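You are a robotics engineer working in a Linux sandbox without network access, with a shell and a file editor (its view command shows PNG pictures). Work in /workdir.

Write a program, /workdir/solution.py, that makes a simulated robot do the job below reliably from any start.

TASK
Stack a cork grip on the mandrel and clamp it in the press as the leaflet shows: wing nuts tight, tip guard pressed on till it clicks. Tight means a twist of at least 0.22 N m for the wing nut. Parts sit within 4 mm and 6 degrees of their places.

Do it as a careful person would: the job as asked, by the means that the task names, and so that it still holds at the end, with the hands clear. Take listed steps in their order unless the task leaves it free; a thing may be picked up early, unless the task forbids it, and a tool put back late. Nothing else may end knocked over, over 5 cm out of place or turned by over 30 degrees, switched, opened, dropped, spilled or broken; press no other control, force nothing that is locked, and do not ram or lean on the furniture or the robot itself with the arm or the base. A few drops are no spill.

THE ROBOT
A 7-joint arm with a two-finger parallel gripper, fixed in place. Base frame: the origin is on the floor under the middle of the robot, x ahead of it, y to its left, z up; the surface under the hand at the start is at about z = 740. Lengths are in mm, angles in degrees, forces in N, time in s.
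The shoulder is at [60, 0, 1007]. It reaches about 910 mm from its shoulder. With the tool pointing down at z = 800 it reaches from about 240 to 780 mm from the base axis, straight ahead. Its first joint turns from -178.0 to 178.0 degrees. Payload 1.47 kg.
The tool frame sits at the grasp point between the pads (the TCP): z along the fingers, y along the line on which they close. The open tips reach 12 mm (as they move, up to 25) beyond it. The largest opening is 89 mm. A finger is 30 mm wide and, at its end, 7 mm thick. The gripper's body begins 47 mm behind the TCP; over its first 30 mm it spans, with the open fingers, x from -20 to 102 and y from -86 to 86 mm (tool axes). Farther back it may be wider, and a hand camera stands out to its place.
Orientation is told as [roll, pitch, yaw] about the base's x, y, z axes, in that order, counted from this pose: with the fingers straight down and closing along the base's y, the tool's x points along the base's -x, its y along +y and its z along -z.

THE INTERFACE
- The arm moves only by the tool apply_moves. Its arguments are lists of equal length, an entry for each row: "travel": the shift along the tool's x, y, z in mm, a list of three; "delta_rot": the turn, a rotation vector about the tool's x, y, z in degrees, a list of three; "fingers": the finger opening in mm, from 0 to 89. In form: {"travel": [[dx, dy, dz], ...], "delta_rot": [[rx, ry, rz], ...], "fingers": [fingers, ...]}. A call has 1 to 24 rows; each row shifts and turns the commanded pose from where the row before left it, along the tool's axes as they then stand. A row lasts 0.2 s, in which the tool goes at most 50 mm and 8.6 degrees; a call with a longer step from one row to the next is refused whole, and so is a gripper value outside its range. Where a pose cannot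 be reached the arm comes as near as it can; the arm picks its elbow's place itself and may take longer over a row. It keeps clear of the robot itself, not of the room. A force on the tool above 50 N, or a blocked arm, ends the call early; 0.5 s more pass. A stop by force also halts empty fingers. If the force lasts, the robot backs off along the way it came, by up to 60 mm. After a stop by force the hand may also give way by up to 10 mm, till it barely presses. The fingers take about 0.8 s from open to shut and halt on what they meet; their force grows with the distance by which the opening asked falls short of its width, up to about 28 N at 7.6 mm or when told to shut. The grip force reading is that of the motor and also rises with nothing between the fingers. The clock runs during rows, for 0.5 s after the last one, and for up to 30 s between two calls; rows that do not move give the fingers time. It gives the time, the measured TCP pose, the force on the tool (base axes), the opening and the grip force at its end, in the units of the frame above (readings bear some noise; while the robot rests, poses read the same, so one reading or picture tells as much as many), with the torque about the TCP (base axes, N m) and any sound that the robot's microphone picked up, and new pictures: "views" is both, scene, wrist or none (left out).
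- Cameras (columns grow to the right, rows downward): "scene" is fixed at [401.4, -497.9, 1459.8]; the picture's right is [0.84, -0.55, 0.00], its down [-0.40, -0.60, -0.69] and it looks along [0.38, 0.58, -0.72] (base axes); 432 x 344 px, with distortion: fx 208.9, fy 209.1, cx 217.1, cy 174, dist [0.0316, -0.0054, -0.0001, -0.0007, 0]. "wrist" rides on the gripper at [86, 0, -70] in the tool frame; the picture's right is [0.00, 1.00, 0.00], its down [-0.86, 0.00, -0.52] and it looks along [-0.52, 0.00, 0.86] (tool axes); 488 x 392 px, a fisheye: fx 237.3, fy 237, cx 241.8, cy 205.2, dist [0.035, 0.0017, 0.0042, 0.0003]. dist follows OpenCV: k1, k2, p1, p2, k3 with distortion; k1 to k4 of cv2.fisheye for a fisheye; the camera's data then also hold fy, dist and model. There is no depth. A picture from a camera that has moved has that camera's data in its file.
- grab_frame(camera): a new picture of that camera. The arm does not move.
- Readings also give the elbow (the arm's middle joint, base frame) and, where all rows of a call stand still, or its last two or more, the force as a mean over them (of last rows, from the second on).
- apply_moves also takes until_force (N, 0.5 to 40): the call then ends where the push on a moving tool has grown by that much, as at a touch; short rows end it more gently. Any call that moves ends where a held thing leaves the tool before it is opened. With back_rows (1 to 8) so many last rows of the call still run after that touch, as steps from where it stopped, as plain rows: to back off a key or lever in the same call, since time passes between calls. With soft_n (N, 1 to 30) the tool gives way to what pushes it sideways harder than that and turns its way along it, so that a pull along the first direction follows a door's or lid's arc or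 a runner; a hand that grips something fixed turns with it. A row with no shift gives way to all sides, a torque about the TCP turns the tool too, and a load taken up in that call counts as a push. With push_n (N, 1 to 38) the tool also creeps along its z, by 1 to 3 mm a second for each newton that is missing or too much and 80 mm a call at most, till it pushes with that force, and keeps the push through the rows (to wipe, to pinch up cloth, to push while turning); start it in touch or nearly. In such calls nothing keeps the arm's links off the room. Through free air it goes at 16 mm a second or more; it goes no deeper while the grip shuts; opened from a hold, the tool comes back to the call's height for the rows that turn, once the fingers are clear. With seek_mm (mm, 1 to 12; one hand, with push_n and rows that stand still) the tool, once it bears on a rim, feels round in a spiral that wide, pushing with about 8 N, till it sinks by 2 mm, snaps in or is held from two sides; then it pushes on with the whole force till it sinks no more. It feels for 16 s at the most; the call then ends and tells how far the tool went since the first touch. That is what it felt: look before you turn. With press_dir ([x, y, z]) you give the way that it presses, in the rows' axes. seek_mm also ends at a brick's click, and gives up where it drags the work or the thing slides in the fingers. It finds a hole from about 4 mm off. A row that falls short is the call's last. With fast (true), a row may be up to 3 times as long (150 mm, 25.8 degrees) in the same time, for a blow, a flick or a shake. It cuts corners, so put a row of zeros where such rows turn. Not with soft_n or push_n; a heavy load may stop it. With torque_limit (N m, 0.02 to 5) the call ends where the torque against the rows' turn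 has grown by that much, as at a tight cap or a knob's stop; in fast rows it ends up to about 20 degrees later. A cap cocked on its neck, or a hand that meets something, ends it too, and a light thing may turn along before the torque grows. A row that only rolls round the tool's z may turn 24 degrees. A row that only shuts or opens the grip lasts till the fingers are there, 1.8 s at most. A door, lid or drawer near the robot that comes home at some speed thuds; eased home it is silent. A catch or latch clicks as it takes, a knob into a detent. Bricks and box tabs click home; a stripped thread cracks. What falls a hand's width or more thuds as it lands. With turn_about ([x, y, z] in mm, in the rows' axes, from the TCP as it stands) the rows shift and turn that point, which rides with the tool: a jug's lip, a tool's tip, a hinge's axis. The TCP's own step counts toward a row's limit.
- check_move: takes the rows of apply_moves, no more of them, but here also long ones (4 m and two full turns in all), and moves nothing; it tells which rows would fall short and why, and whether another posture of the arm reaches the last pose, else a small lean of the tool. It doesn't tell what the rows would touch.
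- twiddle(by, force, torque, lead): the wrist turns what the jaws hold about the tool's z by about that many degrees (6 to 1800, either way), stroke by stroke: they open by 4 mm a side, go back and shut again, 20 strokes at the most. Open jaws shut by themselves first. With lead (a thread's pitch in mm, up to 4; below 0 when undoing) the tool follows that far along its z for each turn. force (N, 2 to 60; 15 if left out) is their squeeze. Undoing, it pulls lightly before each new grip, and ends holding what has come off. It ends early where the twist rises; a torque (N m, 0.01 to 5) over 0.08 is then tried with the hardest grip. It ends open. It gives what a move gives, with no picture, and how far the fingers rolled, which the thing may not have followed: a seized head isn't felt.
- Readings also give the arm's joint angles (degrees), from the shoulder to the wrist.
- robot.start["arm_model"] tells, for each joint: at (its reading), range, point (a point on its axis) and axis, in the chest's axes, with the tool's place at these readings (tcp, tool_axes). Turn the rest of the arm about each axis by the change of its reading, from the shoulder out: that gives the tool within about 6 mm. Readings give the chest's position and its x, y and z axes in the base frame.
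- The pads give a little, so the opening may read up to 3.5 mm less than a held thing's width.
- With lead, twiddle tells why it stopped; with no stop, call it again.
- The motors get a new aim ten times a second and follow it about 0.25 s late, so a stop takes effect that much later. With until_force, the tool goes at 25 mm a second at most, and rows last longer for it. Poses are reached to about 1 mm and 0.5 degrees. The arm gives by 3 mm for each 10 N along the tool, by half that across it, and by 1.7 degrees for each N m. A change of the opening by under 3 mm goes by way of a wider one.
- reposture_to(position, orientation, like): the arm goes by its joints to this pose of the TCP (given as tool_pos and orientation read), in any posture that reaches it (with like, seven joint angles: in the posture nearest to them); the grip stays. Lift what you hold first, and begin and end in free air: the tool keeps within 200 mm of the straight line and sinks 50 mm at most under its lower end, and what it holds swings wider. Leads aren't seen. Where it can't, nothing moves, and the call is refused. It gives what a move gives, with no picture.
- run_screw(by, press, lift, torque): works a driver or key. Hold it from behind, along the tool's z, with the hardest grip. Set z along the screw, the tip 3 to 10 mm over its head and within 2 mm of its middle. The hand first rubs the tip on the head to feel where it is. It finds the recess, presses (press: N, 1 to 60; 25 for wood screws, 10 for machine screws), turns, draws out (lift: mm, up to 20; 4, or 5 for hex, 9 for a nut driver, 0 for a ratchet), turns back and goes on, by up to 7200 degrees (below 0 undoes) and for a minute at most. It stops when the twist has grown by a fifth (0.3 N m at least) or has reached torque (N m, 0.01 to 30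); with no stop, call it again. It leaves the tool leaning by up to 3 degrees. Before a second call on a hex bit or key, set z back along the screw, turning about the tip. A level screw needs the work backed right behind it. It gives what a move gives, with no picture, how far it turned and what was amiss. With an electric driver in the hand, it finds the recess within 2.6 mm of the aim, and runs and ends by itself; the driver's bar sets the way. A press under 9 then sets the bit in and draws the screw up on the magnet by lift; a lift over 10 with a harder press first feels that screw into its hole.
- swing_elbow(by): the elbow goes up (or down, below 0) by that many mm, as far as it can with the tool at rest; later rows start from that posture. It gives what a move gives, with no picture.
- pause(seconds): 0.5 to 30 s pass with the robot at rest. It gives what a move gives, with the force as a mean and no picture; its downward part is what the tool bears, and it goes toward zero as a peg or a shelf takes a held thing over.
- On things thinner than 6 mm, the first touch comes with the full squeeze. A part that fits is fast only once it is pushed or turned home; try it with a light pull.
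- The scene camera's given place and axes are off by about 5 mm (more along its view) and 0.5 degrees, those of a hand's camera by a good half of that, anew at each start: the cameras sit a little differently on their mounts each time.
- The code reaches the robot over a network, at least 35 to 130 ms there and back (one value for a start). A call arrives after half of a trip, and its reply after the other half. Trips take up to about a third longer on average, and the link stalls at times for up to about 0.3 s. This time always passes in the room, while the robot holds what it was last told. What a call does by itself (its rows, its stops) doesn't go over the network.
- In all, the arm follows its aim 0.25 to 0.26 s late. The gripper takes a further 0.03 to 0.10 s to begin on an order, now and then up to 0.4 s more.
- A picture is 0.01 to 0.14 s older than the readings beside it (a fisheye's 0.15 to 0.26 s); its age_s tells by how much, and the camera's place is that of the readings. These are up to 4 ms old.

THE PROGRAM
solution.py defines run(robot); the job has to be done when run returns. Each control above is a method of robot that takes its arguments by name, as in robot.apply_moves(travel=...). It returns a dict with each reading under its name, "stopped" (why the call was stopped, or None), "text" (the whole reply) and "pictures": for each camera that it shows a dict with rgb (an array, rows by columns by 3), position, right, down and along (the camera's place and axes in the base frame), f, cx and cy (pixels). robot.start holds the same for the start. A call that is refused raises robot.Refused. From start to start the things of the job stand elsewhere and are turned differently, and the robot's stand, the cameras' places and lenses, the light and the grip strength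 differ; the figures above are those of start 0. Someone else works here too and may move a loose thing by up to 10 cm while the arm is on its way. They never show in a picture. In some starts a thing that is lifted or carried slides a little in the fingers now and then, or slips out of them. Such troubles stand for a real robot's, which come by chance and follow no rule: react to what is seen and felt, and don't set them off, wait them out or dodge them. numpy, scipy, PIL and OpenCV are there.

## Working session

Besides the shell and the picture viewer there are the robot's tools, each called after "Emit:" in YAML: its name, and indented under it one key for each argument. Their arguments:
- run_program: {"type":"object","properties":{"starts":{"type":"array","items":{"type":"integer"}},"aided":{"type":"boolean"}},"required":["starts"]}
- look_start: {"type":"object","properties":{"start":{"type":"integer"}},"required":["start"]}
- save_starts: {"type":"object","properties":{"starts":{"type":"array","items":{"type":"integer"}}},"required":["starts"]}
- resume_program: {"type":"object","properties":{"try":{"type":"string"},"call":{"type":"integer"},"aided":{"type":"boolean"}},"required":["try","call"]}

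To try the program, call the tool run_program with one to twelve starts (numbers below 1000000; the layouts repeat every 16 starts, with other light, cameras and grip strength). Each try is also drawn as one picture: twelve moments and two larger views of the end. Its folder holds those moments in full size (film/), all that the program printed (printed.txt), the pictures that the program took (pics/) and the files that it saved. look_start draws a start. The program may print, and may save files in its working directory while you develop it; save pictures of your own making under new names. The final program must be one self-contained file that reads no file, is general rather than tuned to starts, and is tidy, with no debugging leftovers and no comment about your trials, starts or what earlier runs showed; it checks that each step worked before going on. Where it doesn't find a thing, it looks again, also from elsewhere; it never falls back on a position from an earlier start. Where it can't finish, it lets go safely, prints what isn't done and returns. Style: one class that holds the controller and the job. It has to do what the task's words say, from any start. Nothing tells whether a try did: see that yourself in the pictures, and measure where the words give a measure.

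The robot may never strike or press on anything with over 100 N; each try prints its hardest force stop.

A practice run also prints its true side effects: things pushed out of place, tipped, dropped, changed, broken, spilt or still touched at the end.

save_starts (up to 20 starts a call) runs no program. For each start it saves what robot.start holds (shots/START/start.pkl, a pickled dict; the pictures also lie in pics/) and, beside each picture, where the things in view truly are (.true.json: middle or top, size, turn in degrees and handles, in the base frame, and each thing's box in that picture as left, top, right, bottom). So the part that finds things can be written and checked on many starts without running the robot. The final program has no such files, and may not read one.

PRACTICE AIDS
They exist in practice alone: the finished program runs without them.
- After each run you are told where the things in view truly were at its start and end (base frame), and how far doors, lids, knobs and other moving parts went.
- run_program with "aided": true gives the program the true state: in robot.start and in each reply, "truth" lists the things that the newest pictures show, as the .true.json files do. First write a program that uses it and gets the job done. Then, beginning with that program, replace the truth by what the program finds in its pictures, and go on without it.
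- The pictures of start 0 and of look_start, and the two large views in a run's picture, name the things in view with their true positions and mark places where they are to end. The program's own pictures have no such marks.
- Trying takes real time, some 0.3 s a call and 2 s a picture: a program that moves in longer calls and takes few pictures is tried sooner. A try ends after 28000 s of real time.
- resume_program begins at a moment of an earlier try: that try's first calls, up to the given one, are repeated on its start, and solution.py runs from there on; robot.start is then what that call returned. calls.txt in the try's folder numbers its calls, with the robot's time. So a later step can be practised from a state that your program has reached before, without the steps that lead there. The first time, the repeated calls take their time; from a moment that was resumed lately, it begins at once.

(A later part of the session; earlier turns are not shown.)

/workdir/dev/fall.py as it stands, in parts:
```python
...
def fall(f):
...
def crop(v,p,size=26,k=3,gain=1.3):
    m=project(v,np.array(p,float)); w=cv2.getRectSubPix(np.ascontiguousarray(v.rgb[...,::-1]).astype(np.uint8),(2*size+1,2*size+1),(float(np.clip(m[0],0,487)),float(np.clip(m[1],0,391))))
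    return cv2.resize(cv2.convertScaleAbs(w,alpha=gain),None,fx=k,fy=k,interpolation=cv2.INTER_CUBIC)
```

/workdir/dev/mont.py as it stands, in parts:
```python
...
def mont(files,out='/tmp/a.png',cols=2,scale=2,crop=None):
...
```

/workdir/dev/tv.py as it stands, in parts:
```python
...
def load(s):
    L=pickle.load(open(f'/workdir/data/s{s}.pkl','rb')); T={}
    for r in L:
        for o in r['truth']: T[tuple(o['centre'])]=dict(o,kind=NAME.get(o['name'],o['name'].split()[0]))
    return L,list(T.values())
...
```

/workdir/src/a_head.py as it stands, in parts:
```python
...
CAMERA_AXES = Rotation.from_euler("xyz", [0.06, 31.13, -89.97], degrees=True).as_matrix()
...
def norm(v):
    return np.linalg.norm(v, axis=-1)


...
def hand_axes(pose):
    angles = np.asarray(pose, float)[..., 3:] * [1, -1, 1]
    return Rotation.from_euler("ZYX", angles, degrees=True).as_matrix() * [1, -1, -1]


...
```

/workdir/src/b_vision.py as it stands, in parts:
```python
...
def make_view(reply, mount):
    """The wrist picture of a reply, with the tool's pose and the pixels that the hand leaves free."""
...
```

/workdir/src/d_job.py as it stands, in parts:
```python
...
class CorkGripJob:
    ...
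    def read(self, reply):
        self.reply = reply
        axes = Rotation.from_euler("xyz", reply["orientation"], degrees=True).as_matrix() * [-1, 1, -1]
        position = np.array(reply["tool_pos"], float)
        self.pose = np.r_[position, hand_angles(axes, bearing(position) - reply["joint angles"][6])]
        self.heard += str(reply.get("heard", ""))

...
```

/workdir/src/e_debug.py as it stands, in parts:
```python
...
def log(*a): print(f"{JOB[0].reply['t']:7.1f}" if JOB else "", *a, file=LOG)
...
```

Emit:
run_program:
  starts: [0,1,2,3]
  aided: true

```text
start 0: the program ran to its end; ended at 1069 s after 450 calls; force stops 0; side effects: none; picture: runs/039_start0/film.png
truly, at the start (base frame, mm): steel mandrel middle [731.0, 198.0, 851.0], turned 90.0 degrees; black cork ring middle [664.0, 267.0, 746.0], turned -89.0 degrees; red cork ring middle [643.0, -374.0, 746.0], turned -79.0 degrees; plain cork ring middle [766.0, 159.0, 746.0], turned 92.0 degrees; plain cork ring middle [497.0, 28.0, 746.0], turned -106.0 degrees; long cork ring middle [689.0, 83.0, 753.0], turned 4.0 degrees; green cork ring middle [721.0, -28.0, 746.0], turned 134.0 degrees; long cork ring middle [444.0, -3.0, 753.0], turned -173.0 degrees; plain cork ring middle [606.0, 233.0, 746.0], turned -105.0 degrees; red cork ring middle [418.0, -94.0, 746.0], turned -139.0 degrees; black cork ring middle [676.0, 349.0, 746.0], turned 50.0 degrees; press bar middle [521.0, -184.0, 747.0], turned 12.0 degrees; wing nut middle [508.0, 160.0, 750.0], turned 52.0 degrees; wing nut middle [730.0, -289.0, 750.0], turned 12.0 degrees; tip guard middle [306.0, -232.0, 749.0], turned 137.0 degrees
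truly, at the end (base frame, mm): steel mandrel middle [600.0, 30.0, 849.0], turned 100.0 degrees; black cork ring middle [664.0, 267.0, 746.0], turned -89.0 degrees; red cork ring middle [643.0, -374.0, 746.0], turned -79.0 degrees; plain cork ring middle [766.0, 159.0, 746.0], turned 92.0 degrees; plain cork ring middle [497.0, 28.0, 746.0], turned -106.0 degrees; long cork ring middle [600.0, 30.0, 778.0], turned -11.0 degrees; green cork ring middle [721.0, -28.0, 746.0], turned 134.0 degrees; long cork ring middle [600.0, 30.0, 803.0], turned -118.0 degrees; plain cork ring middle [606.0, 233.0, 746.0], turned -105.0 degrees; red cork ring middle [418.0, -94.0, 746.0], turned -139.0 degrees; black cork ring middle [676.0, 349.0, 746.0], turned 50.0 degrees; press bar middle [521.0, -184.0, 747.0], turned 12.0 degrees; wing nut middle [545.0, 109.0, 746.0], turned -4.0 degrees; wing nut middle [600.0, 90.0, 950.0], turned -18.0 degrees; tip guard middle [306.0, -232.0, 749.0], turned 137.0 degrees
mandrel: the mandrel left the fingers
long: the long left the fingers
long: the long left the fingers
nut: the nut left the fingers
nut: the nut left the fingers
nut: no nut part is within reach
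nut: no nut part is within reach
nut: no nut part is within reach
nut: no nut part is within reach
nut: no nut part is within reach
nut: no nut part is within reach
nut: no nut part is within reach
Stopped (gave up at: nut). Not done: nut, tightening, guard.
real 914

start 1: the program ran to its end; ended at 1024 s after 448 calls; force stops 0; side effects: none; picture: runs/039_start1/film.png
truly, at the start (base frame, mm): steel mandrel middle [731.0, 148.0, 851.0], turned 90.0 degrees; black cork ring middle [673.0, 46.0, 746.0], turned -20.0 degrees; red cork ring middle [771.0, -81.0, 746.0], turned 28.0 degrees; plain cork ring middle [437.0, 50.0, 746.0], turned -160.0 degrees; plain cork ring middle [502.0, -278.0, 746.0], turned -83.0 degrees; long cork ring middle [868.0, 154.0, 753.0], turned 62.0 degrees; green cork ring middle [819.0, -23.0, 746.0], turned -91.0 degrees; long cork ring middle [785.0, 76.0, 753.0], turned 74.0 degrees; plain cork ring middle [585.0, 145.0, 746.0], turned 39.0 degrees; red cork ring middle [709.0, -41.0, 746.0], turned 157.0 degrees; black cork ring middle [723.0, 275.0, 746.0], turned -174.0 degrees; press bar middle [703.0, -263.0, 747.0], turned 88.0 degrees; wing nut middle [490.0, 220.0, 750.0], turned -59.0 degrees; wing nut middle [444.0, -299.0, 750.0], turned 2.0 degrees; tip guard middle [493.0, -75.0, 749.0], turned -137.0 degrees
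truly, at the end (base frame, mm): steel mandrel middle [602.0, -20.0, 849.0], turned 139.0 degrees; black cork ring middle [672.0, 46.0, 746.0], turned -20.0 degrees; red cork ring middle [771.0, -81.0, 746.0], turned 28.0 degrees; plain cork ring middle [437.0, 50.0, 746.0], turned -160.0 degrees; plain cork ring middle [502.0, -278.0, 746.0], turned -83.0 degrees; long cork ring middle [600.0, -20.0, 778.0], turned 40.0 degrees; green cork ring middle [819.0, -23.0, 746.0], turned -91.0 degrees; long cork ring middle [601.0, -20.0, 803.0], turned 165.0 degrees; plain cork ring middle [586.0, 146.0, 746.0], turned 36.0 degrees; red cork ring middle [706.0, -40.0, 746.0], turned 158.0 degrees; black cork ring middle [723.0, 275.0, 746.0], turned -174.0 degrees; press bar middle [703.0, -263.0, 747.0], turned 88.0 degrees; wing nut middle [600.0, 40.0, 950.0], turned 179.0 degrees; wing nut middle [600.0, -80.0, 950.0], turned 2.0 degrees; tip guard middle [604.0, -21.0, 952.0], turned -100.0 degrees
mandrel: the mandrel left the fingers
long: the long left the fingers
long: the long left the fingers
nut: the nut left the fingers
nut: the nut left the fingers
guard: it is not seen in its place
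guard: no guard part is in sight
guard: no guard part is in sight
guard: no guard part is in sight
Done: the grip is stacked and clamped, and the tip guard is on.
real 885

start 2: the program ran to its end; ended at 1163 s after 465 calls; force stops 0; side effects: none; picture: runs/039_start2/film.png
truly, at the start (base frame, mm): steel mandrel middle [731.0, 198.0, 851.0], turned 90.0 degrees; black cork ring middle [747.0, 101.0, 746.0], turned 75.0 degrees; red cork ring middle [376.0, -105.0, 746.0], turned -171.0 degrees; plain cork ring middle [525.0, 330.0, 746.0], turned 45.0 degrees; plain cork ring middle [512.0, 42.0, 746.0], turned -4.0 degrees; long cork ring middle [679.0, 277.0, 753.0], turned 138.0 degrees; green cork ring middle [585.0, -264.0, 746.0], turned 114.0 degrees; long cork ring middle [628.0, 471.0, 753.0], turned 173.0 degrees; plain cork ring middle [505.0, 267.0, 746.0], turned 72.0 degrees; red cork ring middle [392.0, -389.0, 746.0], turned -162.0 degrees; black cork ring middle [804.0, 4.0, 746.0], turned 63.0 degrees; press bar middle [714.0, -277.0, 747.0], turned 100.0 degrees; wing nut middle [619.0, 377.0, 750.0], turned -55.0 degrees; wing nut middle [643.0, -109.0, 750.0], turned 37.0 degrees; tip guard middle [466.0, -3.0, 749.0], turned -47.0 degrees
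truly, at the end (base frame, mm): steel mandrel middle [600.0, 32.0, 849.0], turned 123.0 degrees; black cork ring middle [747.0, 101.0, 746.0], turned 75.0 degrees; red cork ring middle [376.0, -105.0, 746.0], turned -171.0 degrees; plain cork ring middle [502.0, 328.0, 746.0], turned 82.0 degrees; plain cork ring middle [512.0, 42.0, 746.0], turned -4.0 degrees; long cork ring middle [600.0, 31.0, 803.0], turned 89.0 degrees; green cork ring middle [585.0, -264.0, 746.0], turned 114.0 degrees; long cork ring middle [600.0, 31.0, 778.0], turned 127.0 degrees; plain cork ring middle [505.0, 267.0, 746.0], turned 72.0 degrees; red cork ring middle [392.0, -389.0, 746.0], turned -162.0 degrees; black cork ring middle [804.0, 4.0, 746.0], turned 63.0 degrees; press bar middle [714.0, -277.0, 747.0], turned 100.0 degrees; wing nut middle [600.0, 90.0, 950.0], turned -18.0 degrees; wing nut middle [610.0, 29.0, 826.0], turned 15.0 degrees; tip guard middle [466.0, -3.0, 749.0], turned -47.0 degrees
mandrel: the mandrel left the fingers
long: the long left the fingers
long: the long left the fingers
long: no long part is in sight
nut: the fingers closed to 0 mm at the nut part
nut: the nut left the fingers
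nut: the nut left the fingers
nut: no nut part is in sight
nut: no nut part is in sight
nut: no nut part is in sight
nut: no nut part is in sight
nut: no nut part is in sight
nut: no nut part is in sight
nut: no nut part is in sight
Stopped (gave up at: nut). Not done: nut, tightening, guard.
real 1003

start 3: the program ran to its end; ended at 1844 s after 907 calls; force stops 0; side effects: none; picture: runs/039_start3/film.png
truly, at the start (base frame, mm): steel mandrel middle [781.0, 148.0, 851.0], turned 90.0 degrees; black cork ring middle [844.0, 255.0, 746.0], turned 0.0 degrees; red cork ring middle [517.0, -130.0, 746.0], turned 170.0 degrees; plain cork ring middle [448.0, -56.0, 746.0], turned -133.0 degrees; plain cork ring middle [702.0, -201.0, 746.0], turned 58.0 degrees; long cork ring middle [681.0, 159.0, 753.0], turned 120.0 degrees; green cork ring middle [761.0, -62.0, 746.0], turned 94.0 degrees; long cork ring middle [525.0, 82.0, 753.0], turned 136.0 degrees; plain cork ring middle [580.0, 304.0, 746.0], turned -163.0 degrees; red cork ring middle [629.0, -283.0, 746.0], turned 15.0 degrees; press bar middle [683.0, -405.0, 747.0], turned 87.0 degrees; wing nut middle [559.0, -13.0, 750.0], turned 158.0 degrees; wing nut middle [485.0, -302.0, 750.0], turned -104.0 degrees; tip guard middle [628.0, -330.0, 749.0], turned 11.0 degrees
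truly, at the end (base frame, mm): steel mandrel middle [650.0, -20.0, 849.0], turned 100.0 degrees; red cork ring middle [517.0, -130.0, 746.0], turned 170.0 degrees; plain cork ring middle [448.0, -56.0, 746.0], turned -133.0 degrees; plain cork ring middle [702.0, -201.0, 746.0], turned 58.0 degrees; long cork ring middle [650.0, -20.0, 778.0], turned 18.0 degrees; green cork ring middle [761.0, -62.0, 746.0], turned 94.0 degrees; long cork ring middle [650.0, -20.0, 803.0], turned -66.0 degrees; plain cork ring middle [580.0, 304.0, 746.0], turned -163.0 degrees; red cork ring middle [629.0, -283.0, 746.0], turned 15.0 degrees; press bar middle [683.0, -405.0, 747.0], turned 87.0 degrees; wing nut middle [650.0, -80.0, 950.0], turned 12.0 degrees; wing nut middle [650.0, 40.0, 950.0], turned 0.0 degrees; tip guard middle [521.0, 0.0, 749.0], turned 174.0 degrees
mandrel: the mandrel left the fingers
long: the long left the fingers
long: the long left the fingers
nut: the nut left the fingers
nut: the nut left the fingers
guard: the guard left the fingers
guard: the guard part does not go on the mandrel
guard: the guard part does not go on the mandrel
guard: the fingers closed to 0 mm at the guard part
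guard: the guard part does not go on the mandrel
guard: the guard part does not go on the mandrel
guard: the guard part does not go on the mandrel
Stopped (gave up at: guard). Not done: guard.
real 1705
```

```bash
cd /workdir && cat > dev/lg.sh <<'P'
#!/bin/bash
# lg.sh run [from] [to]  : high-level lines of a log
awk -v a=${2:-0} -v b=${3:-99999} '$1>=a && $1<=b' /workdir/runs/$1/log.txt | grep -E "^ *[0-9.]+ (>|<|!|INJ|  posture|  rod|  foot|  fit take|parts)" | grep -v "> let_go\|> straighten\|> part_sits\|> landing\|> nut_sits\|> put_down\|> survey" | sed 's/np.float64//g; s/array//g; s/ real [0-9]*//; s/  */ /g' | cut -c1-${W:-200}
P
chmod +x dev/lg.sh; W=170 dev/lg.sh 039_start0 0 800 | grep -v " parts "
```

```text
 3.5 > attempt finding the parts
 28.7 > attempt fetching parts
 28.7 > attempt mandrel
 49.6 INJECTED DROP mandrel 1 10 [ 693.7 127.3 1002.2 15.2 20.3 0.2]
 78.6 rod None
 107.0 foot [-0.2 -0.1 0. ] true ([601.0, 40.0, 880.0], [774.0, 987.0], 97.0, 2)
 107.0 > feel_in [599.9 29.9 765. ] 15.287146578579852 10 4
 111.2 < feel_in True
 117.6 > attempt long
 117.6 > take ('long', (0.0), ([444. , -3.1, 769.5, -0.4, 0. , 0. ]), 31.5, 45.5, 12.7, 0, 0)
 120.9 fit take long [443.8 -3.7 740. ] d [-0.2 -0.5 0. ] [0. 0. 0.] s 0.83 true ([444.0, -3.0, 753.0], [740.0, 765.0], -173.0, 0)
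 128.7 INJECTED DROP long 1 4 [ 580.6 31.8 1020. -0.4 0.2 0.2]
 157.7 > look_closely ('long', ([499.3, -19.3, 740. ]))
 185.2 posture 4 [499.3 -19.3 740. ] -> long 90.0 88 [499.4 -19. 755.6] s 0.70 true ([499.0, -19.0, 756.0], [734.0, 778.0], -180.0, 90)
 185.2 > take ('long', (0.0), ([688.8, 82.7, 769.5, 6.8, 0. , 0. ]), 31.5, 45.5, 12.7, 0, 0)
 194.0 fit take long [688.5 82.4 740. ] d [-0.3 -0.3 0. ] [0. 0. 0.] s 0.83 true ([689.0, 83.0, 753.0], [740.0, 765.0], 4.0, 0)
 199.8 INJECTED DROP long 1 6 [689.8 82.4 925.2 6.9 0.1 -0.1]
 201.1 ! take the long left the fingers
 235.2 > look_closely ('long', ([498.6, -18.6, 740. ]))
 263.3 posture 4 [498.6 -18.6 740. ] -> long 90.0 88 [499.6 -19. 755.6] s 0.70 true ([499.0, -19.0, 756.0], [734.0, 778.0], -180.0, 90)
 263.3 > look_closely ('long', ([702.7, 76.5, 740. ]))
 297.7 posture 4 [702.7 76.5 740. ] -> long 0.0 0 [703.1 77.1 752.7] s 0.78 true ([703.0, 77.0, 753.0], [740.0, 765.0], 2.0, 0)
 297.7 > take ('long', (0.0), ([703.1, 77.1, 769.5, 6.3, 0. , 0. ]), 31.5, 45.5, 12.7, 0, 0)
 308.4 fit take long [702.7 76.1 740. ] d [-0.4 -1. 0. ] [0. 0. 0.] s 0.86 true ([703.0, 77.0, 753.0], [740.0, 765.0], 2.0, 0)
 319.4 > feel_in [596.2 27. 955. ] -0.1447263774817884 9 3
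 323.6 < feel_in True
 328.9 < part_sits True
 328.9 > attempt long
 328.9 > take ('long', (90.0), ([499.2, -31.2, 769.9, 88.3, 55. , 0. ]), 31.5, 45.5, 12.7, np.int64(-35), 36)
 334.2 fit take long [499.3 -32.2 755.6] d [-0.1 0.5 0. ] [ 0. -0. 0.9] s 0.76 true ([499.0, -19.0, 756.0], [734.0, 778.0], -180.0, 90)
 340.4 < landing [392.7 13.9 740. 90. -35.1 0. ]
 347.9 > look_closely ('long', ([395.1, 0.3, 740. ]))
 380.0 posture 4 [395.1 0.3 740. ] -> long 0.0 0 [393.9 0. 752.7] s 0.83 true ([394.0, 0.0, 753.0], [740.0, 765.0], -139.0, 0)
 380.0 > take ('long', (0.0), ([393.9, 0. , 769.5, 0. , 0. , 0. ]), 31.5, 45.5, 12.7, 0, 0)
 389.1 fit take long [393.9 -0.6 740. ] d [ 0. -0.6 0. ] [0. 0. 0.] s 0.82 true ([394.0, 0.0, 753.0], [740.0, 765.0], -139.0, 0)
 398.2 > feel_in [599.7 30.4 955. ] -0.1447263774817884 9 3
 403.1 < feel_in True
 409.2 < part_sits True
 409.2 > attempt nut
 409.2 > take ('nut', (0.0), ([507.7, 160.2, 766.6, 52.1, 0. , 0. ]), 16, 30, 0, 0, 1)
 413.1 fit take nut [507.4 160. 740. ] d [-0.3 -0.3 0. ] [0. 0. 0.4] s 0.92 true ([508.0, 160.0, 750.0], [740.0, 760.0], 52.0, 0)
 420.3 INJECTED DROP nut 2 8 [ 564.8 118.3 1011.2 19.4 0.1 -0.2]
 448.3 > look_closely ('nut', ([546.2, 111.8, 740. ]))
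 476.2 posture 4 [546.2 111.8 740. ] -> nut 120.0 -95 [545.6 112.5 749.3] s 0.80 true ([545.0, 109.0, 746.0], [734.0, 758.0], -4.0, 120)
 476.2 > take ('nut', (0.0), ([ 731.6, -288. , 769.9, 11.4, 17. , 0. ]), 16, 30, 0, 17, 7)
 487.6 fit take nut [ 730.4 -289.2 740. ] d [-0.4 -1. 0. ] [0. 0. 0.1] s 0.88 true ([730.0, -289.0, 750.0], [740.0, 760.0], 12.0, 0)
 495.1 INJECTED DROP nut 2 6 [ 729.1 -289.4 967.7 11.8 16.9 -0.2]
 496.3 ! take the nut left the fingers
 530.4 > look_closely ('nut', ([ 729.1, -292.4, 740. ]))
 560.5 posture 4 [ 729.1 -292.4 740. ] -> nut 0.0 0 [ 728.3 -293.3 745. ] s 0.91 true ([728.0, -293.0, 750.0], [740.0, 760.0], 12.0, 0)
 560.5 > look_closely ('nut', ([545.1, 112.6, 740. ]))
 598.5 posture 4 [545.1 112.6 740. ] -> nut 120.0 -95 [545.5 112.3 749.3] s 0.81 true ([545.0, 109.0, 746.0], [734.0, 758.0], -4.0, 120)
 598.5 > take ('nut', (0.0), ([ 729. , -293.1, 769.9, 11.3, 17. , 0. ]), 16, 30, 0, 17, 7)
 610.2 fit take nut [ 728. -293.6 740. ] d [-0.3 -0.3 0. ] [0. 0. 0.8] s 0.87 true ([728.0, -293.0, 750.0], [740.0, 760.0], 12.0, 0)
 632.5 > feel_in [600. 89.9 941.5] -0.1447263774817884 1.15 8
 653.3 < feel_in False
 657.9 > feel_in [600. 89.9 941.5] -0.1447263774817884 1.15 12
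 660.7 < feel_in True
 669.4 < nut_sits True
 669.4 > attempt nut
 696.0 > look_closely ('nut', ([545.3, 111.9, 740. ]))
 724.7 posture 4 [545.3 111.9 740. ] -> nut 120.0 -94 [545.6 113.4 749.3] s 0.82 true ([545.0, 109.0, 746.0], [734.0, 758.0], -4.0, 120)
 761.8 > look_closely ('nut', ([545.9, 111.2, 740. ]))
 790.0 posture 4 [545.9 111.2 740. ] -> nut 120.0 -94 [545.5 112.4 749.3] s 0.82 true ([545.0, 109.0, 746.0], [734.0, 758.0], -4.0, 120)
```

```bash
cd /workdir && W=170 dev/lg.sh 039_start3 | grep -v " parts " | awk '/attempt guard/{f=1} f' | head -70
```

```text
 807.8 > attempt guard
 807.8 > take ('guard', (0.0), ([ 628.5, -329.5, 769. , -17.7, 0. , 0. ]), 16.0, 30.0, 9.0, 0, 0)
 811.6 fit take guard [ 627.5 -329.7 740. ] d [-0.9 -0.2 0. ] [0. 0. 0.] s 1.05 true ([628.0, -330.0, 749.0], [740.0, 758.0], 11.0, 0)
 822.7 INJECTED DROP guard 4 7 [ 630.7 -21.6 1022.1 0.2 -0. 0.1]
 853.4 > look_closely ('guard', ([ 700.3, -261.8, 740. ]))
 892.3 posture 4 [ 700.3 -261.8 740. ] -> guard 90.0 -92 [ 699.8 -261.2 747.8] s 0.87 true ([700.0, -261.0, 748.0], [739.0, 757.0], -8.0, 90)
 892.3 > take ('guard', (90.0), ([ 699.8, -261.2, 766.6, -2.3, 0. , 0. ]), 18.0, 32.0, 9.0, None, 101)
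 904.9 fit take guard [ 698.8 -252.5 747.8] d [-1.4 -0.4 0. ] [ 0. 0. -1.1] s 1.04 true ([700.0, -261.0, 748.0], [739.0, 757.0], -8.0, 90)
 911.6 < landing [ 556.4 -207.3 757.9 -19.7 -0.3 -0. ]
 918.6 > look_closely ('guard', ([ 559.8, -198.5, 747.8]))
 948.7 posture 4 [ 556.7 -207. 740. ] -> guard 90.0 68 [ 559.7 -207. 747.8] s 0.81 true ([560.0, -207.0, 748.0], [738.0, 758.0], -21.0, 90)
 948.7 > take ('guard', (90.0), ([ 559.7, -207. , 766.6, -22.2, 0. , 0. ]), 18.0, 32.0, 9.0, None, 100)
 960.3 fit take guard [ 555.8 -215.1 747.8] d [ 0.5 -0. 0. ] [ 0. -0. 1.] s 1.05 true ([560.0, -207.0, 748.0], [738.0, 758.0], -21.0, 90)
 966.3 < landing [ 543.6 -231.5 759.1 -24. 0.2 -0. ]
 972.9 > look_closely ('guard', ([ 540.3, -239.9, 747.8]))
 1002.4 posture 4 [ 544. -231.7 740. ] -> guard 90.0 -113 [ 542.7 -230.7 747.8] s 0.84 true ([542.0, -230.0, 748.0], [740.0, 756.0], -24.0, 90)
 1002.4 > take ('guard', (90.0), ([ 537.7, -242.4, 768.2, 66.9, 55. , 0. ]), 16.0, 30.0, 9.0, np.int64(-35), 35)
 1012.1 fit take guard [ 545.6 -223.3 747.8] d [-0.2 -1. 0. ] [ 0. 0. -1.1] s 1.07 true ([542.0, -230.0, 748.0], [740.0, 756.0], -24.0, 90)
 1017.9 < landing [ 531.8 -238. 761.1 -112.2 -34.9 0. ]
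 1030.5 > look_closely ('guard', ([ 537.7, -219.4, 740. ]))
 1058.2 posture 4 [ 537.7 -219.4 740. ] -> guard 0.0 0 [ 538.6 -219.1 749. ] s 0.86 true ([538.0, -219.0, 749.0], [740.0, 758.0], 156.0, 180)
 1058.2 > take ('guard', (0.0), ([ 538.6, -219.1, 769. , -22.1, 0. , 0. ]), 16.0, 30.0, 9.0, 0, 0)
 1070.0 fit take guard [ 535.8 -218.6 740. ] d [-2.8 0.5 0. ] [0. 0. 0.] s 0.96 true ([538.0, -219.0, 749.0], [740.0, 758.0], 156.0, 180)
 1080.9 > feel_in [649.5 -19.9 955. ] 0.1860681353186351 6 3
 1090.9 < feel_in False
 1092.3 > feel_in [649.6 -19.9 955. ] 0.1860681353186351 6 5
 1107.9 < feel_in False
 1109.6 > feel_in [649.6 -19.8 955. ] 0.1860681353186351 6 8
 1134.0 < feel_in False
 1135.2 > feel_in [649.7 -19.4 955. ] 0.1860681353186351 6 12
 1172.0 < feel_in False
 1172.0 < landing [517.7 -0. 768.2 0. -0. 0. ]
 1209.2 > take ('guard', (0.0), ([518.9, 1.7, 769. , -9.8, 0. , 0. ]), 16.0, 30.0, 9.0, 0, 0)
 1216.8 fit take guard [518.3 0.4 740. ] d [-0.5 -1.3 0. ] [0. 0. 0.] s 0.92 true ([521.0, 0.0, 749.0], [740.0, 758.0], 178.0, 180)
 1225.8 > feel_in [649.1 -20. 955. ] 0.1860681353186351 6 3
 1236.0 < feel_in False
 1237.5 > feel_in [649.5 -20. 955. ] 0.1860681353186351 6 5
 1253.1 < feel_in False
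 1254.7 > feel_in [649.9 -19.6 955. ] 0.1860681353186351 6 8
 1278.8 < feel_in False
 1280.0 > feel_in [649.3 -19.8 955. ] 0.1860681353186351 6 12
 1317.2 < feel_in False
 1317.2 < landing [518.8 0. 768.1 0. -0. -0. ]
 1353.3 > take ('guard', (0.0), ([519. , 0.8, 769. , -9.9, 0. , 0. ]), 16.0, 30.0, 9.0, 0, 0)
 1360.9 fit take guard [518.9 0.8 740. ] d [-0.1 0. 0. ] [0. 0. 0.] s 0.93 true ([521.0, 0.0, 749.0], [740.0, 758.0], -170.0, 180)
 1366.2 ! take the fingers closed to 0 mm at the guard part
 1400.6 > look_closely ('guard', ([552.8, 57.2, 740. ]))
 1428.0 posture 4 [552.8 57.2 740. ] -> guard 0.0 0 [555.1 56. 749. ] s 0.86 true ([555.0, 56.0, 749.0], [740.0, 758.0], -171.0, 180)
 1428.0 > take ('guard', (0.0), ([555.1, 56. , 769. , 35.8, 0. , 0. ]), 16.0, 30.0, 9.0, 0, 1)
 1438.2 fit take guard [553.2 54.8 740. ] d [-1.9 -1.2 0. ] [0. 0. 0.] s 0.97 true ([555.0, 56.0, 749.0], [740.0, 758.0], -171.0, 180)
 1447.6 > feel_in [649.3 -20.2 955. ] 0.1860681353186351 6 3
 1457.5 < feel_in False
 1459.1 > feel_in [648.9 -20.2 955. ] 0.1860681353186351 6 5
 1474.9 < feel_in False
 1476.5 > feel_in [648.9 -19.9 955. ] 0.1860681353186351 6 8
 1501.0 < feel_in False
 1502.2 > feel_in [650.5 -19. 955. ] 0.1860681353186351 6 12
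 1539.1 < feel_in False
 1539.1 < landing [519.5 -0. 768.8 0. 0.1 0. ]
 1578.5 > take ('guard', (0.0), ([518.6, 2.9, 769. , -9.7, 0. , 0. ]), 16.0, 30.0, 9.0, 0, 0)
 1586.4 fit take guard [517.5 1.6 740. ] d [-1.1 -1.3 0. ] [0. 0. 0.] s 0.94 true ([521.0, 1.0, 749.0], [740.0, 758.0], 153.0, 180)
 1594.5 > feel_in [649.4 -19.7 955. ] 0.1860681353186351 6 3
 1604.2 < feel_in False
 1605.7 > feel_in [649.7 -19.8 955. ] 0.1860681353186351 6 5
 1621.4 < feel_in False
 1623.1 > feel_in [650.2 -19.2 955. ] 0.1860681353186351 6 8
 1647.4 < feel_in False
 1648.7 > feel_in [649.5 -19.9 955. ] 0.1860681353186351 6 12
 1684.7 < feel_in False
 1684.7 < landing [517.9 0. 768.4 0. -0. 0. ]
```

```bash
cd /workdir && ls runs/039_start3/pics | head -5; ls runs/039_start3/pics | wc -l; cat runs/039_start3/pics/$(ls runs/039_start3/pics | grep json | tail -1); grep -n "" runs/039_start3/calls.txt | sed -n '1,5p'; cat dev/fall.py; cat dev/t1.py; cat dev/mont.py
```

```text
000_scene.json
000_scene.png
000_wrist.json
000_wrist.png
004_wrist.json
430
{"position": [714.9, -20.0, 1091.6], "right": [0.0061, -1.0, -0.0047], "down": [-0.8543, -0.0076, 0.5197], "along": [-0.5197, 0.0008, -0.8543], "f": 237.3, "cx": 241.8, "cy": 205.2, "fy": 237.0, "dist": [0.035, 0.0017, 0.0042, 0.0003], "model": "fisheye", "age_s": 0.241}1:1 3.5 s reposture_to
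2:2 5.3 s apply_moves
3:3 6.5 s apply_moves
4:4 9.0 s apply_moves
5:5 11.4 s apply_moves
exec(open('/workdir/dev/tv.py').read())
import glob
class U(pickle.Unpickler): pass
def fall(f):
    D=pickle.load(open(f,'rb')); D['V']=[make_view(r,D['mount']) for r in D['survey']]
    T={}
    for r in D['survey']:
        for o in r['truth']:
            if not any(norm(np.subtract(o['centre'],c))<6 for c in T): T[tuple(o['centre'])]=dict(o,kind=NAME.get(o['name'],o['name'].split()[0]))
    D['T']=list(T.values()); D['C']=[]
    for k,p,R in D['close']:
        tr=[o for r in R for o in r['truth'] if NAME.get(o['name'],o['name'].split()[0])==k]
        if tr: D['C'].append((k,min(tr,key=lambda o:norm(np.array(o['centre'][:2])-p[:2])),[make_view(r,D['mount']) for r in R]))
    return D
def crop(v,p,size=26,k=3,gain=1.3):
    m=project(v,np.array(p,float)); w=cv2.getRectSubPix(np.ascontiguousarray(v.rgb[...,::-1]).astype(np.uint8),(2*size+1,2*size+1),(float(np.clip(m[0],0,487)),float(np.clip(m[1],0,391))))
    return cv2.resize(cv2.convertScaleAbs(w,alpha=gain),None,fx=k,fy=k,interpolation=cv2.INTER_CUBIC)
exec(open('/workdir/dev/fall.py').read())
from multiprocessing import Pool
cv2.setNumThreads(1)
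def rod(f):
    D=fall(f); t=time.time(); parts,others=read_map(D['V'],D['fixed']); r=find_rod(D['V'],others); o=[o for o in D['T'] if o['kind']=='mandrel'][0]
    r0=find_rod([make_view(x,D['mount']) for x in D['first']],others)
    return f[-17:-9],round(time.time()-t,1),r and (r.place+106*r.axes[:,2]-o['centre'],round(tipped(r.axes),1),o['tilt'],round(bearing(r.axes[:,2])),round(r.strength,2),np.round(r.dbg,2)),r0
def post(a):
    f,i=a; k,o,V=fall(f)['C'][i]; t=time.time()
    if k=='mandrel': return ''
    P=[(q,a) for q in ({'long':['plain','long']}.get(k,['nut','guard','plain'])) for a in (0,*RESTS[q]) if not (k!='long' and q=='plain' and a==0)]
    p=find_posture(V,np.r_[np.array(o['centre'][:2])+[2,-2.5],TABLE],P); B={}
    for q in find_posture.all: key=(q.kind,round(tipped(q.axes))); B.setdefault(key,[]).append(q.strength)
    return f"{f[-16:-9]} {k} {o['tilt']} n{len(V)} -> {p.kind} {tipped(p.axes):.0f} az {bearing(p.axes[:,2]):.0f} d {p.place+p.axes[:,2]*HEIGHT[p.kind]/2-o['centre']} | "+' '.join(f'{a[:2]}{b}:{max(s):.2f}' for (a,b),s in B.items())+f' {time.time()-t:.0f}s'
F=sorted(glob.glob(f'/workdir/runs/{sys.argv[2] if len(sys.argv)>2 else "037"}_*/fall.pkl'))
with Pool(4) as pool:
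    if 'r' in sys.argv[1]:
        for r in pool.map(rod,F): print(*r)
    if 'p' in sys.argv[1]:
        for r in sorted(pool.map(post,[(f,i) for f in F for i in range(len(fall(f)['C']))]),key=lambda r:r[8:]):
            if r: print(r)
import cv2,sys,numpy as np
def mont(files,out='/tmp/a.png',cols=2,scale=2,crop=None):
    ims=[]
    for f in files:
        im=cv2.imread(f) if isinstance(f,str) else f
        if crop: im=im[crop[1]:crop[3],crop[0]:crop[2]]
        im=cv2.resize(im,None,fx=scale,fy=scale,interpolation=cv2.INTER_CUBIC)
        if isinstance(f,str): cv2.putText(im,f.split('/')[-1][:-4],(5,18),0,.6,(0,255,255),1)
        ims.append(im)
    h=max(i.shape[0] for i in ims);w=max(i.shape[1] for i in ims)
    ims=[cv2.copyMakeBorder(i,0,h-i.shape[0],0,w-i.shape[1],0) for i in ims]
    while len(ims)%cols: ims.append(np.zeros_like(ims[0]))
    cv2.imwrite(out,np.vstack([np.hstack(ims[i:i+cols]) for i in range(0,len(ims),cols)]))
```

```bash
cd /workdir && cat > dev/cases.py <<'P'
exec(open('/workdir/dev/fall.py').read())
import re,json,os
def pic_view(run,n,mount,gap=70):
    d=json.load(open(f'{run}/pics/{n:03d}_wrist.json')); d['rgb']=cv2.imread(f'{run}/pics/{n:03d}_wrist.png')[...,::-1]
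    tool=np.array([d['right'],d['down'],d['along']]).T@CAMERA_AXES
    return make_view(dict(pictures=dict(wrist=d),tool_pos=np.array(d['position'])-tool@np.array([86,0,-70.]),finger_gap=gap),mount)
def cases(pattern):
    out=[]
    for run in sorted(glob.glob('/workdir/runs/'+pattern)):
        if not os.path.exists(run+'/log.txt'): continue
        L=open(run+'/log.txt').read().split('\n'); C=[(int(l.split()[0]),float(l.split()[1])) for l in open(run+'/calls.txt') if l[0].isdigit()]
        P=sorted(int(f[-13:-10]) if f[-14]=='/' else int(f[-14:-10]) for f in glob.glob(run+'/pics/*_wrist.png'))
        m=[l for l in L if ' parts [' in l]
        if not m: continue
        mount=np.array(re.search(r'\[(.*?)\]',m[0]).group(1).split(),float)
        for l in L:
            g=re.match(r' *([\d.]+) +posture (\d) \[(.*?)\] -> (\w+) ([\d.]+) (-?\d+) .* s ([\d.]+) true (.*)',l)
            if g:
                t=float(g[1]); last=max(n for n,tt in C if tt<=t+0.06); ns=[n for n in P if n<=last][-int(g[2]):]
                out.append(dict(run=run,t=t,ns=ns,mount=mount,point=np.array(g[3].split(),float),kind=g[4],tilt=float(g[5]),az=int(g[6]),s=float(g[7]),true=eval(g[8])))
    return out
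def views_of(c): return [pic_view(c['run'],n,c['mount']) for n in c['ns']]
P
cat > /tmp/v.py <<'P'
exec(open('/workdir/dev/cases.py').read())
C=cases('039*'); ims=[]
for c in C:
    print(c['run'][-10:],c['t'],c['kind'],c['tilt'],c['az'],c['s'],c['true'])
    if c['kind']=='guard':
        V=views_of(c); ims+=[crop(v,c['point']+[0,0,8],size=22,k=6) for v in V]
for f in sorted(glob.glob('/workdir/runs/037*/fall.pkl')):
    for k,o,V in fall(f)['C']:
        if k=='guard': print(f,o['tilt'],o['yaw'],len(V))
mont(ims,cols=4,scale=1)
P
python3 /tmp/v.py
```

```text
039_start0 185.2 long 90.0 88 0.7 ([499.0, -19.0, 756.0], [734.0, 778.0], -180.0, 90)
039_start0 263.3 long 90.0 88 0.7 ([499.0, -19.0, 756.0], [734.0, 778.0], -180.0, 90)
039_start0 297.7 long 0.0 0 0.78 ([703.0, 77.0, 753.0], [740.0, 765.0], 2.0, 0)
039_start0 380.0 long 0.0 0 0.83 ([394.0, 0.0, 753.0], [740.0, 765.0], -139.0, 0)
039_start0 476.2 nut 120.0 -95 0.8 ([545.0, 109.0, 746.0], [734.0, 758.0], -4.0, 120)
039_start0 560.5 nut 0.0 0 0.91 ([728.0, -293.0, 750.0], [740.0, 760.0], 12.0, 0)
039_start0 598.5 nut 120.0 -95 0.81 ([545.0, 109.0, 746.0], [734.0, 758.0], -4.0, 120)
039_start0 724.7 nut 120.0 -94 0.82 ([545.0, 109.0, 746.0], [734.0, 758.0], -4.0, 120)
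039_start0 790.0 nut 120.0 -94 0.82 ([545.0, 109.0, 746.0], [734.0, 758.0], -4.0, 120)
039_start0 854.6 nut 120.0 -94 0.83 ([545.0, 109.0, 746.0], [734.0, 758.0], -4.0, 120)
039_start0 926.0 nut 120.0 -95 0.81 ([545.0, 109.0, 746.0], [734.0, 758.0], -4.0, 120)
039_start0 987.1 nut 120.0 -94 0.81 ([545.0, 109.0, 746.0], [734.0, 758.0], -4.0, 120)
039_start0 1058.1 nut 120.0 -95 0.81 ([545.0, 109.0, 746.0], [734.0, 758.0], -4.0, 120)
039_start1 227.0 long 0.0 0 0.65 ([782.0, 65.0, 753.0], [740.0, 765.0], 78.0, 0)
039_start1 309.3 long 90.0 70 0.6 ([751.0, -5.0, 756.0], [735.0, 777.0], 163.0, 90)
039_start1 390.0 long 0.0 0 0.83 ([499.0, -182.0, 753.0], [740.0, 765.0], 137.0, 0)
039_start1 492.2 nut 120.0 166 0.84 ([520.0, -86.0, 746.0], [734.0, 758.0], 76.0, 120)
039_start1 570.1 nut 120.0 167 0.85 ([520.0, -86.0, 746.0], [734.0, 758.0], 76.0, 120)
039_start1 608.9 nut 120.0 134 0.86 ([555.0, 201.0, 746.0], [734.0, 758.0], 42.0, 120)
039_start1 673.8 nut 0.0 0 0.86 ([520.0, 220.0, 750.0], [740.0, 760.0], 114.0, 0)
039_start1 753.7 nut 120.0 72 0.84 ([480.0, -154.0, 746.0], [734.0, 758.0], -19.0, 120)
039_start1 820.5 nut 0.0 0 0.85 ([477.0, -160.0, 750.0], [740.0, 760.0], -20.0, 0)
039_start2 256.8 long 90.0 48 0.57 ([694.0, 297.0, 756.0], [739.0, 773.0], 135.0, 90)
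039_start2 276.1 guard 90.0 135 0.49 None
039_start2 364.0 long 90.0 109 0.65 ([552.0, 305.0, 756.0], [738.0, 774.0], 20.0, 90)
039_start2 402.2 long 90.0 45 0.62 ([694.0, 297.0, 756.0], [739.0, 773.0], 135.0, 90)
039_start2 437.5 plain 0.0 0 0.75 ([502.0, 328.0, 746.0], [740.0, 753.0], 82.0, 0)
039_start2 502.8 long 0.0 0 0.75 ([416.0, 303.0, 753.0], [740.0, 765.0], 138.0, 0)
039_start2 586.2 plain 90.0 57 0.47 ([512.0, 42.0, 746.0], [740.0, 753.0], -4.0, 0)
039_start2 650.5 long 0.0 0 0.75 ([494.0, 165.0, 753.0], [740.0, 765.0], 109.0, 180)
039_start2 758.4 nut 0.0 0 0.83 ([646.0, 437.0, 750.0], [740.0, 760.0], -53.0, 0)
039_start2 836.8 nut 0.0 0 0.84 ([641.0, -110.0, 750.0], [740.0, 760.0], 52.0, 0)
039_start3 234.3 long 90.0 77 0.62 ([591.0, -117.0, 756.0], [735.0, 777.0], -12.0, 90)
039_start3 312.5 long 90.0 76 0.67 ([591.0, -117.0, 756.0], [735.0, 777.0], -12.0, 90)
039_start3 348.6 long 90.0 73 0.63 ([672.0, 134.0, 756.0], [737.0, 775.0], -16.0, 90)
039_start3 415.0 long 0.0 0 0.79 ([561.0, 160.0, 753.0], [740.0, 765.0], 30.0, 180)
039_start3 493.6 long 90.0 64 0.68 ([548.0, -231.0, 756.0], [738.0, 774.0], -24.0, 90)
039_start3 546.5 long 0.0 0 0.8 ([460.0, -202.0, 753.0], [740.0, 765.0], -100.0, 0)
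039_start3 657.8 nut 0.0 0 0.88 ([485.0, -299.0, 750.0], [740.0, 760.0], -105.0, 0)
039_start3 740.9 nut 0.0 0 0.88 ([514.0, -249.0, 750.0], [740.0, 760.0], -93.0, 0)
039_start3 892.3 guard 90.0 -92 0.87 ([700.0, -261.0, 748.0], [739.0, 757.0], -8.0, 90)
039_start3 948.7 guard 90.0 68 0.81 ([560.0, -207.0, 748.0], [738.0, 758.0], -21.0, 90)
039_start3 1002.4 guard 90.0 -113 0.84 ([542.0, -230.0, 748.0], [740.0, 756.0], -24.0, 90)
039_start3 1058.2 guard 0.0 0 0.86 ([538.0, -219.0, 749.0], [740.0, 758.0], 156.0, 180)
039_start3 1428.0 guard 0.0 0 0.86 ([555.0, 56.0, 749.0], [740.0, 758.0], -171.0, 180)
/workdir/runs/037_start0/fall.pkl 0 137.0 4
/workdir/runs/037_start0/fall.pkl 90 174.0 4
/workdir/runs/037_start10/fall.pkl 0 -49.0 4
/workdir/runs/037_start10/fall.pkl 90 -111.0 4
/workdir/runs/037_start2/fall.pkl 0 -47.0 4
/workdir/runs/037_start2/fall.pkl 90 -76.0 4
/workdir/runs/037_start3/fall.pkl 0 11.0 4
/workdir/runs/037_start3/fall.pkl 0 11.0 4
/workdir/runs/037_start6/fall.pkl 0 -23.0 4
/workdir/runs/037_start6/fall.pkl 0 -3.0 4
```

View /tmp/a.png

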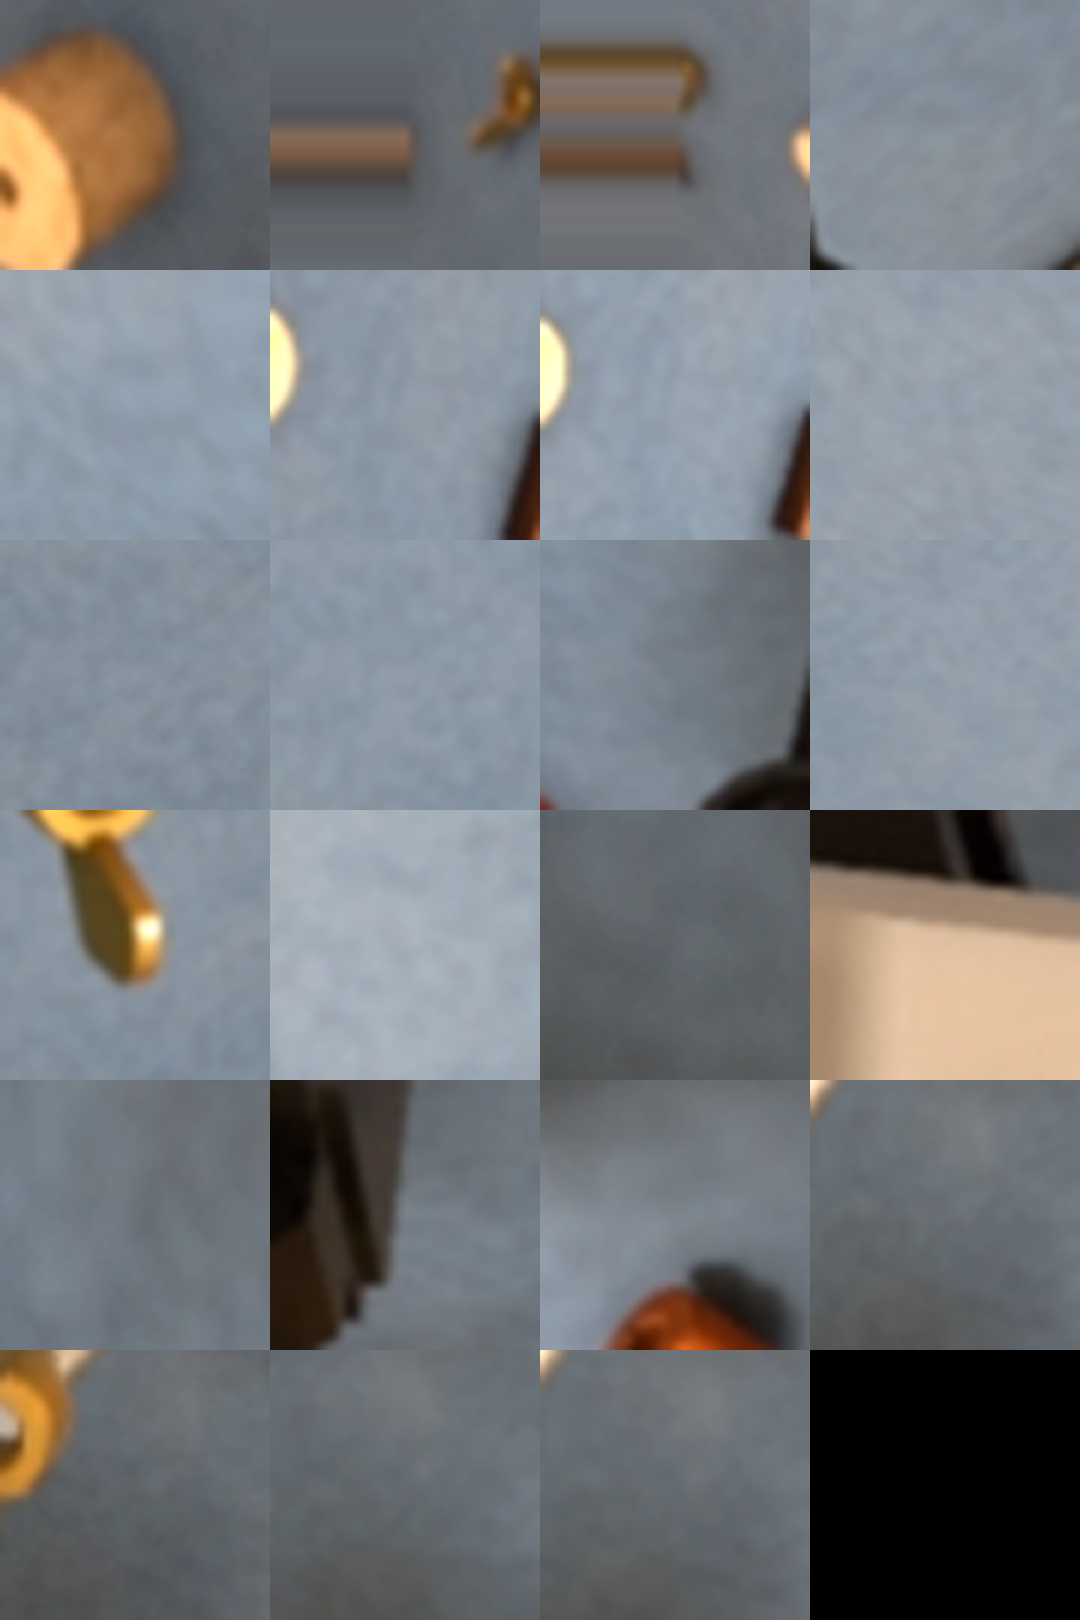

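```bash
cd /workdir && ls runs/039_start3/pics | grep png | tr '\n' ' ' | cut -c1-300; echo; ls runs/039_start3/pics | grep png | tail -3; tail -3 runs/039_start3/calls.txt; sed -n 2,14p runs/039_start3/calls.txt; grep -c " look\|near_views\|survey " runs/039_start3/log.txt
```

```text
000_scene.png 000_wrist.png 004_wrist.png 005_wrist.png 006_wrist.png 008_wrist.png 009_wrist.png 011_wrist.png 012_wrist.png 014_wrist.png 015_wrist.png 030_wrist.png 031_wrist.png 033_wrist.png 034_wrist.png 036_wrist.png 037_wrist.png 039_wrist.png 040_wrist.png 042_wrist.png 045_wrist.png 055_wr

910_wrist.png
923_wrist.png
941_wrist.png
905 1841.5 s apply_moves
906 1842.3 s apply_moves
907 1843.7 s apply_moves
2 5.3 s apply_moves
3 6.5 s apply_moves
4 9.0 s apply_moves
5 11.4 s apply_moves
6 14.1 s apply_moves
7 16.7 s apply_moves
8 19.2 s apply_moves
9 22.0 s apply_moves
10 25.9 s apply_moves
11 29.8 s apply_moves
12 42.9 s apply_moves
13 46.2 s apply_moves
14 47.0 s apply_moves
25
```

```bash
cd /workdir && python3 - <<'P'
p='dev/cases.py'; s=open(p).read()
s=s.replace("""t=float(g[1]); last=max(n for n,tt in C if tt<=t+0.06); ns=[n for n in P if n<=last][-int(g[2]):]
""","""t=float(g[1]); pt=np.array(g[3].split(),float)
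                E=[x for x in L[:L.index(l)] if ' near_views ' in x]; ns=[]
                tl=float(L[max(i for i,x in enumerate(L[:L.index(l)]) if '> look_closely' in x)].split()[0])
                for x in E:
                    q=np.array(re.search(r'\\[(.*?)\\]',x).group(1).split(),float)
                    if float(x.split()[0])>tl and q[2]<900:
                        eye=q[:3]+hand_axes(q)@[86,0,-70]; ns.append(min(P,key=lambda n:norm(J[n]-eye)))
""").replace("        m=[l for l","        J={n:np.array(json.load(open(f'{run}/pics/{n:03d}_wrist.json'))['position']) for n in P}\n        m=[l for l")
open(p,'w').write(s)
P
sed -i 's/^    print(c/    0 and print(c/; s/print(f,o\[.tilt.\],o\[.yaw.\],len(V))/ims+=[crop(v,o["centre"],size=22,k=6) for v in V] if o["tilt"] or len(ims)<27 else []/; s/mont(ims,cols=4/mont(ims[3:],cols=8/; s/k=6/k=4/g; s/size=22/size=24/g' /tmp/v.py; sed -i "s/if c\['kind'\]=='guard':/if c['kind']=='guard' and c['true']:/; s/ims\[3:\]/ims/" /tmp/v.py; python3 /tmp/v.py
```

```text
(no output)
```

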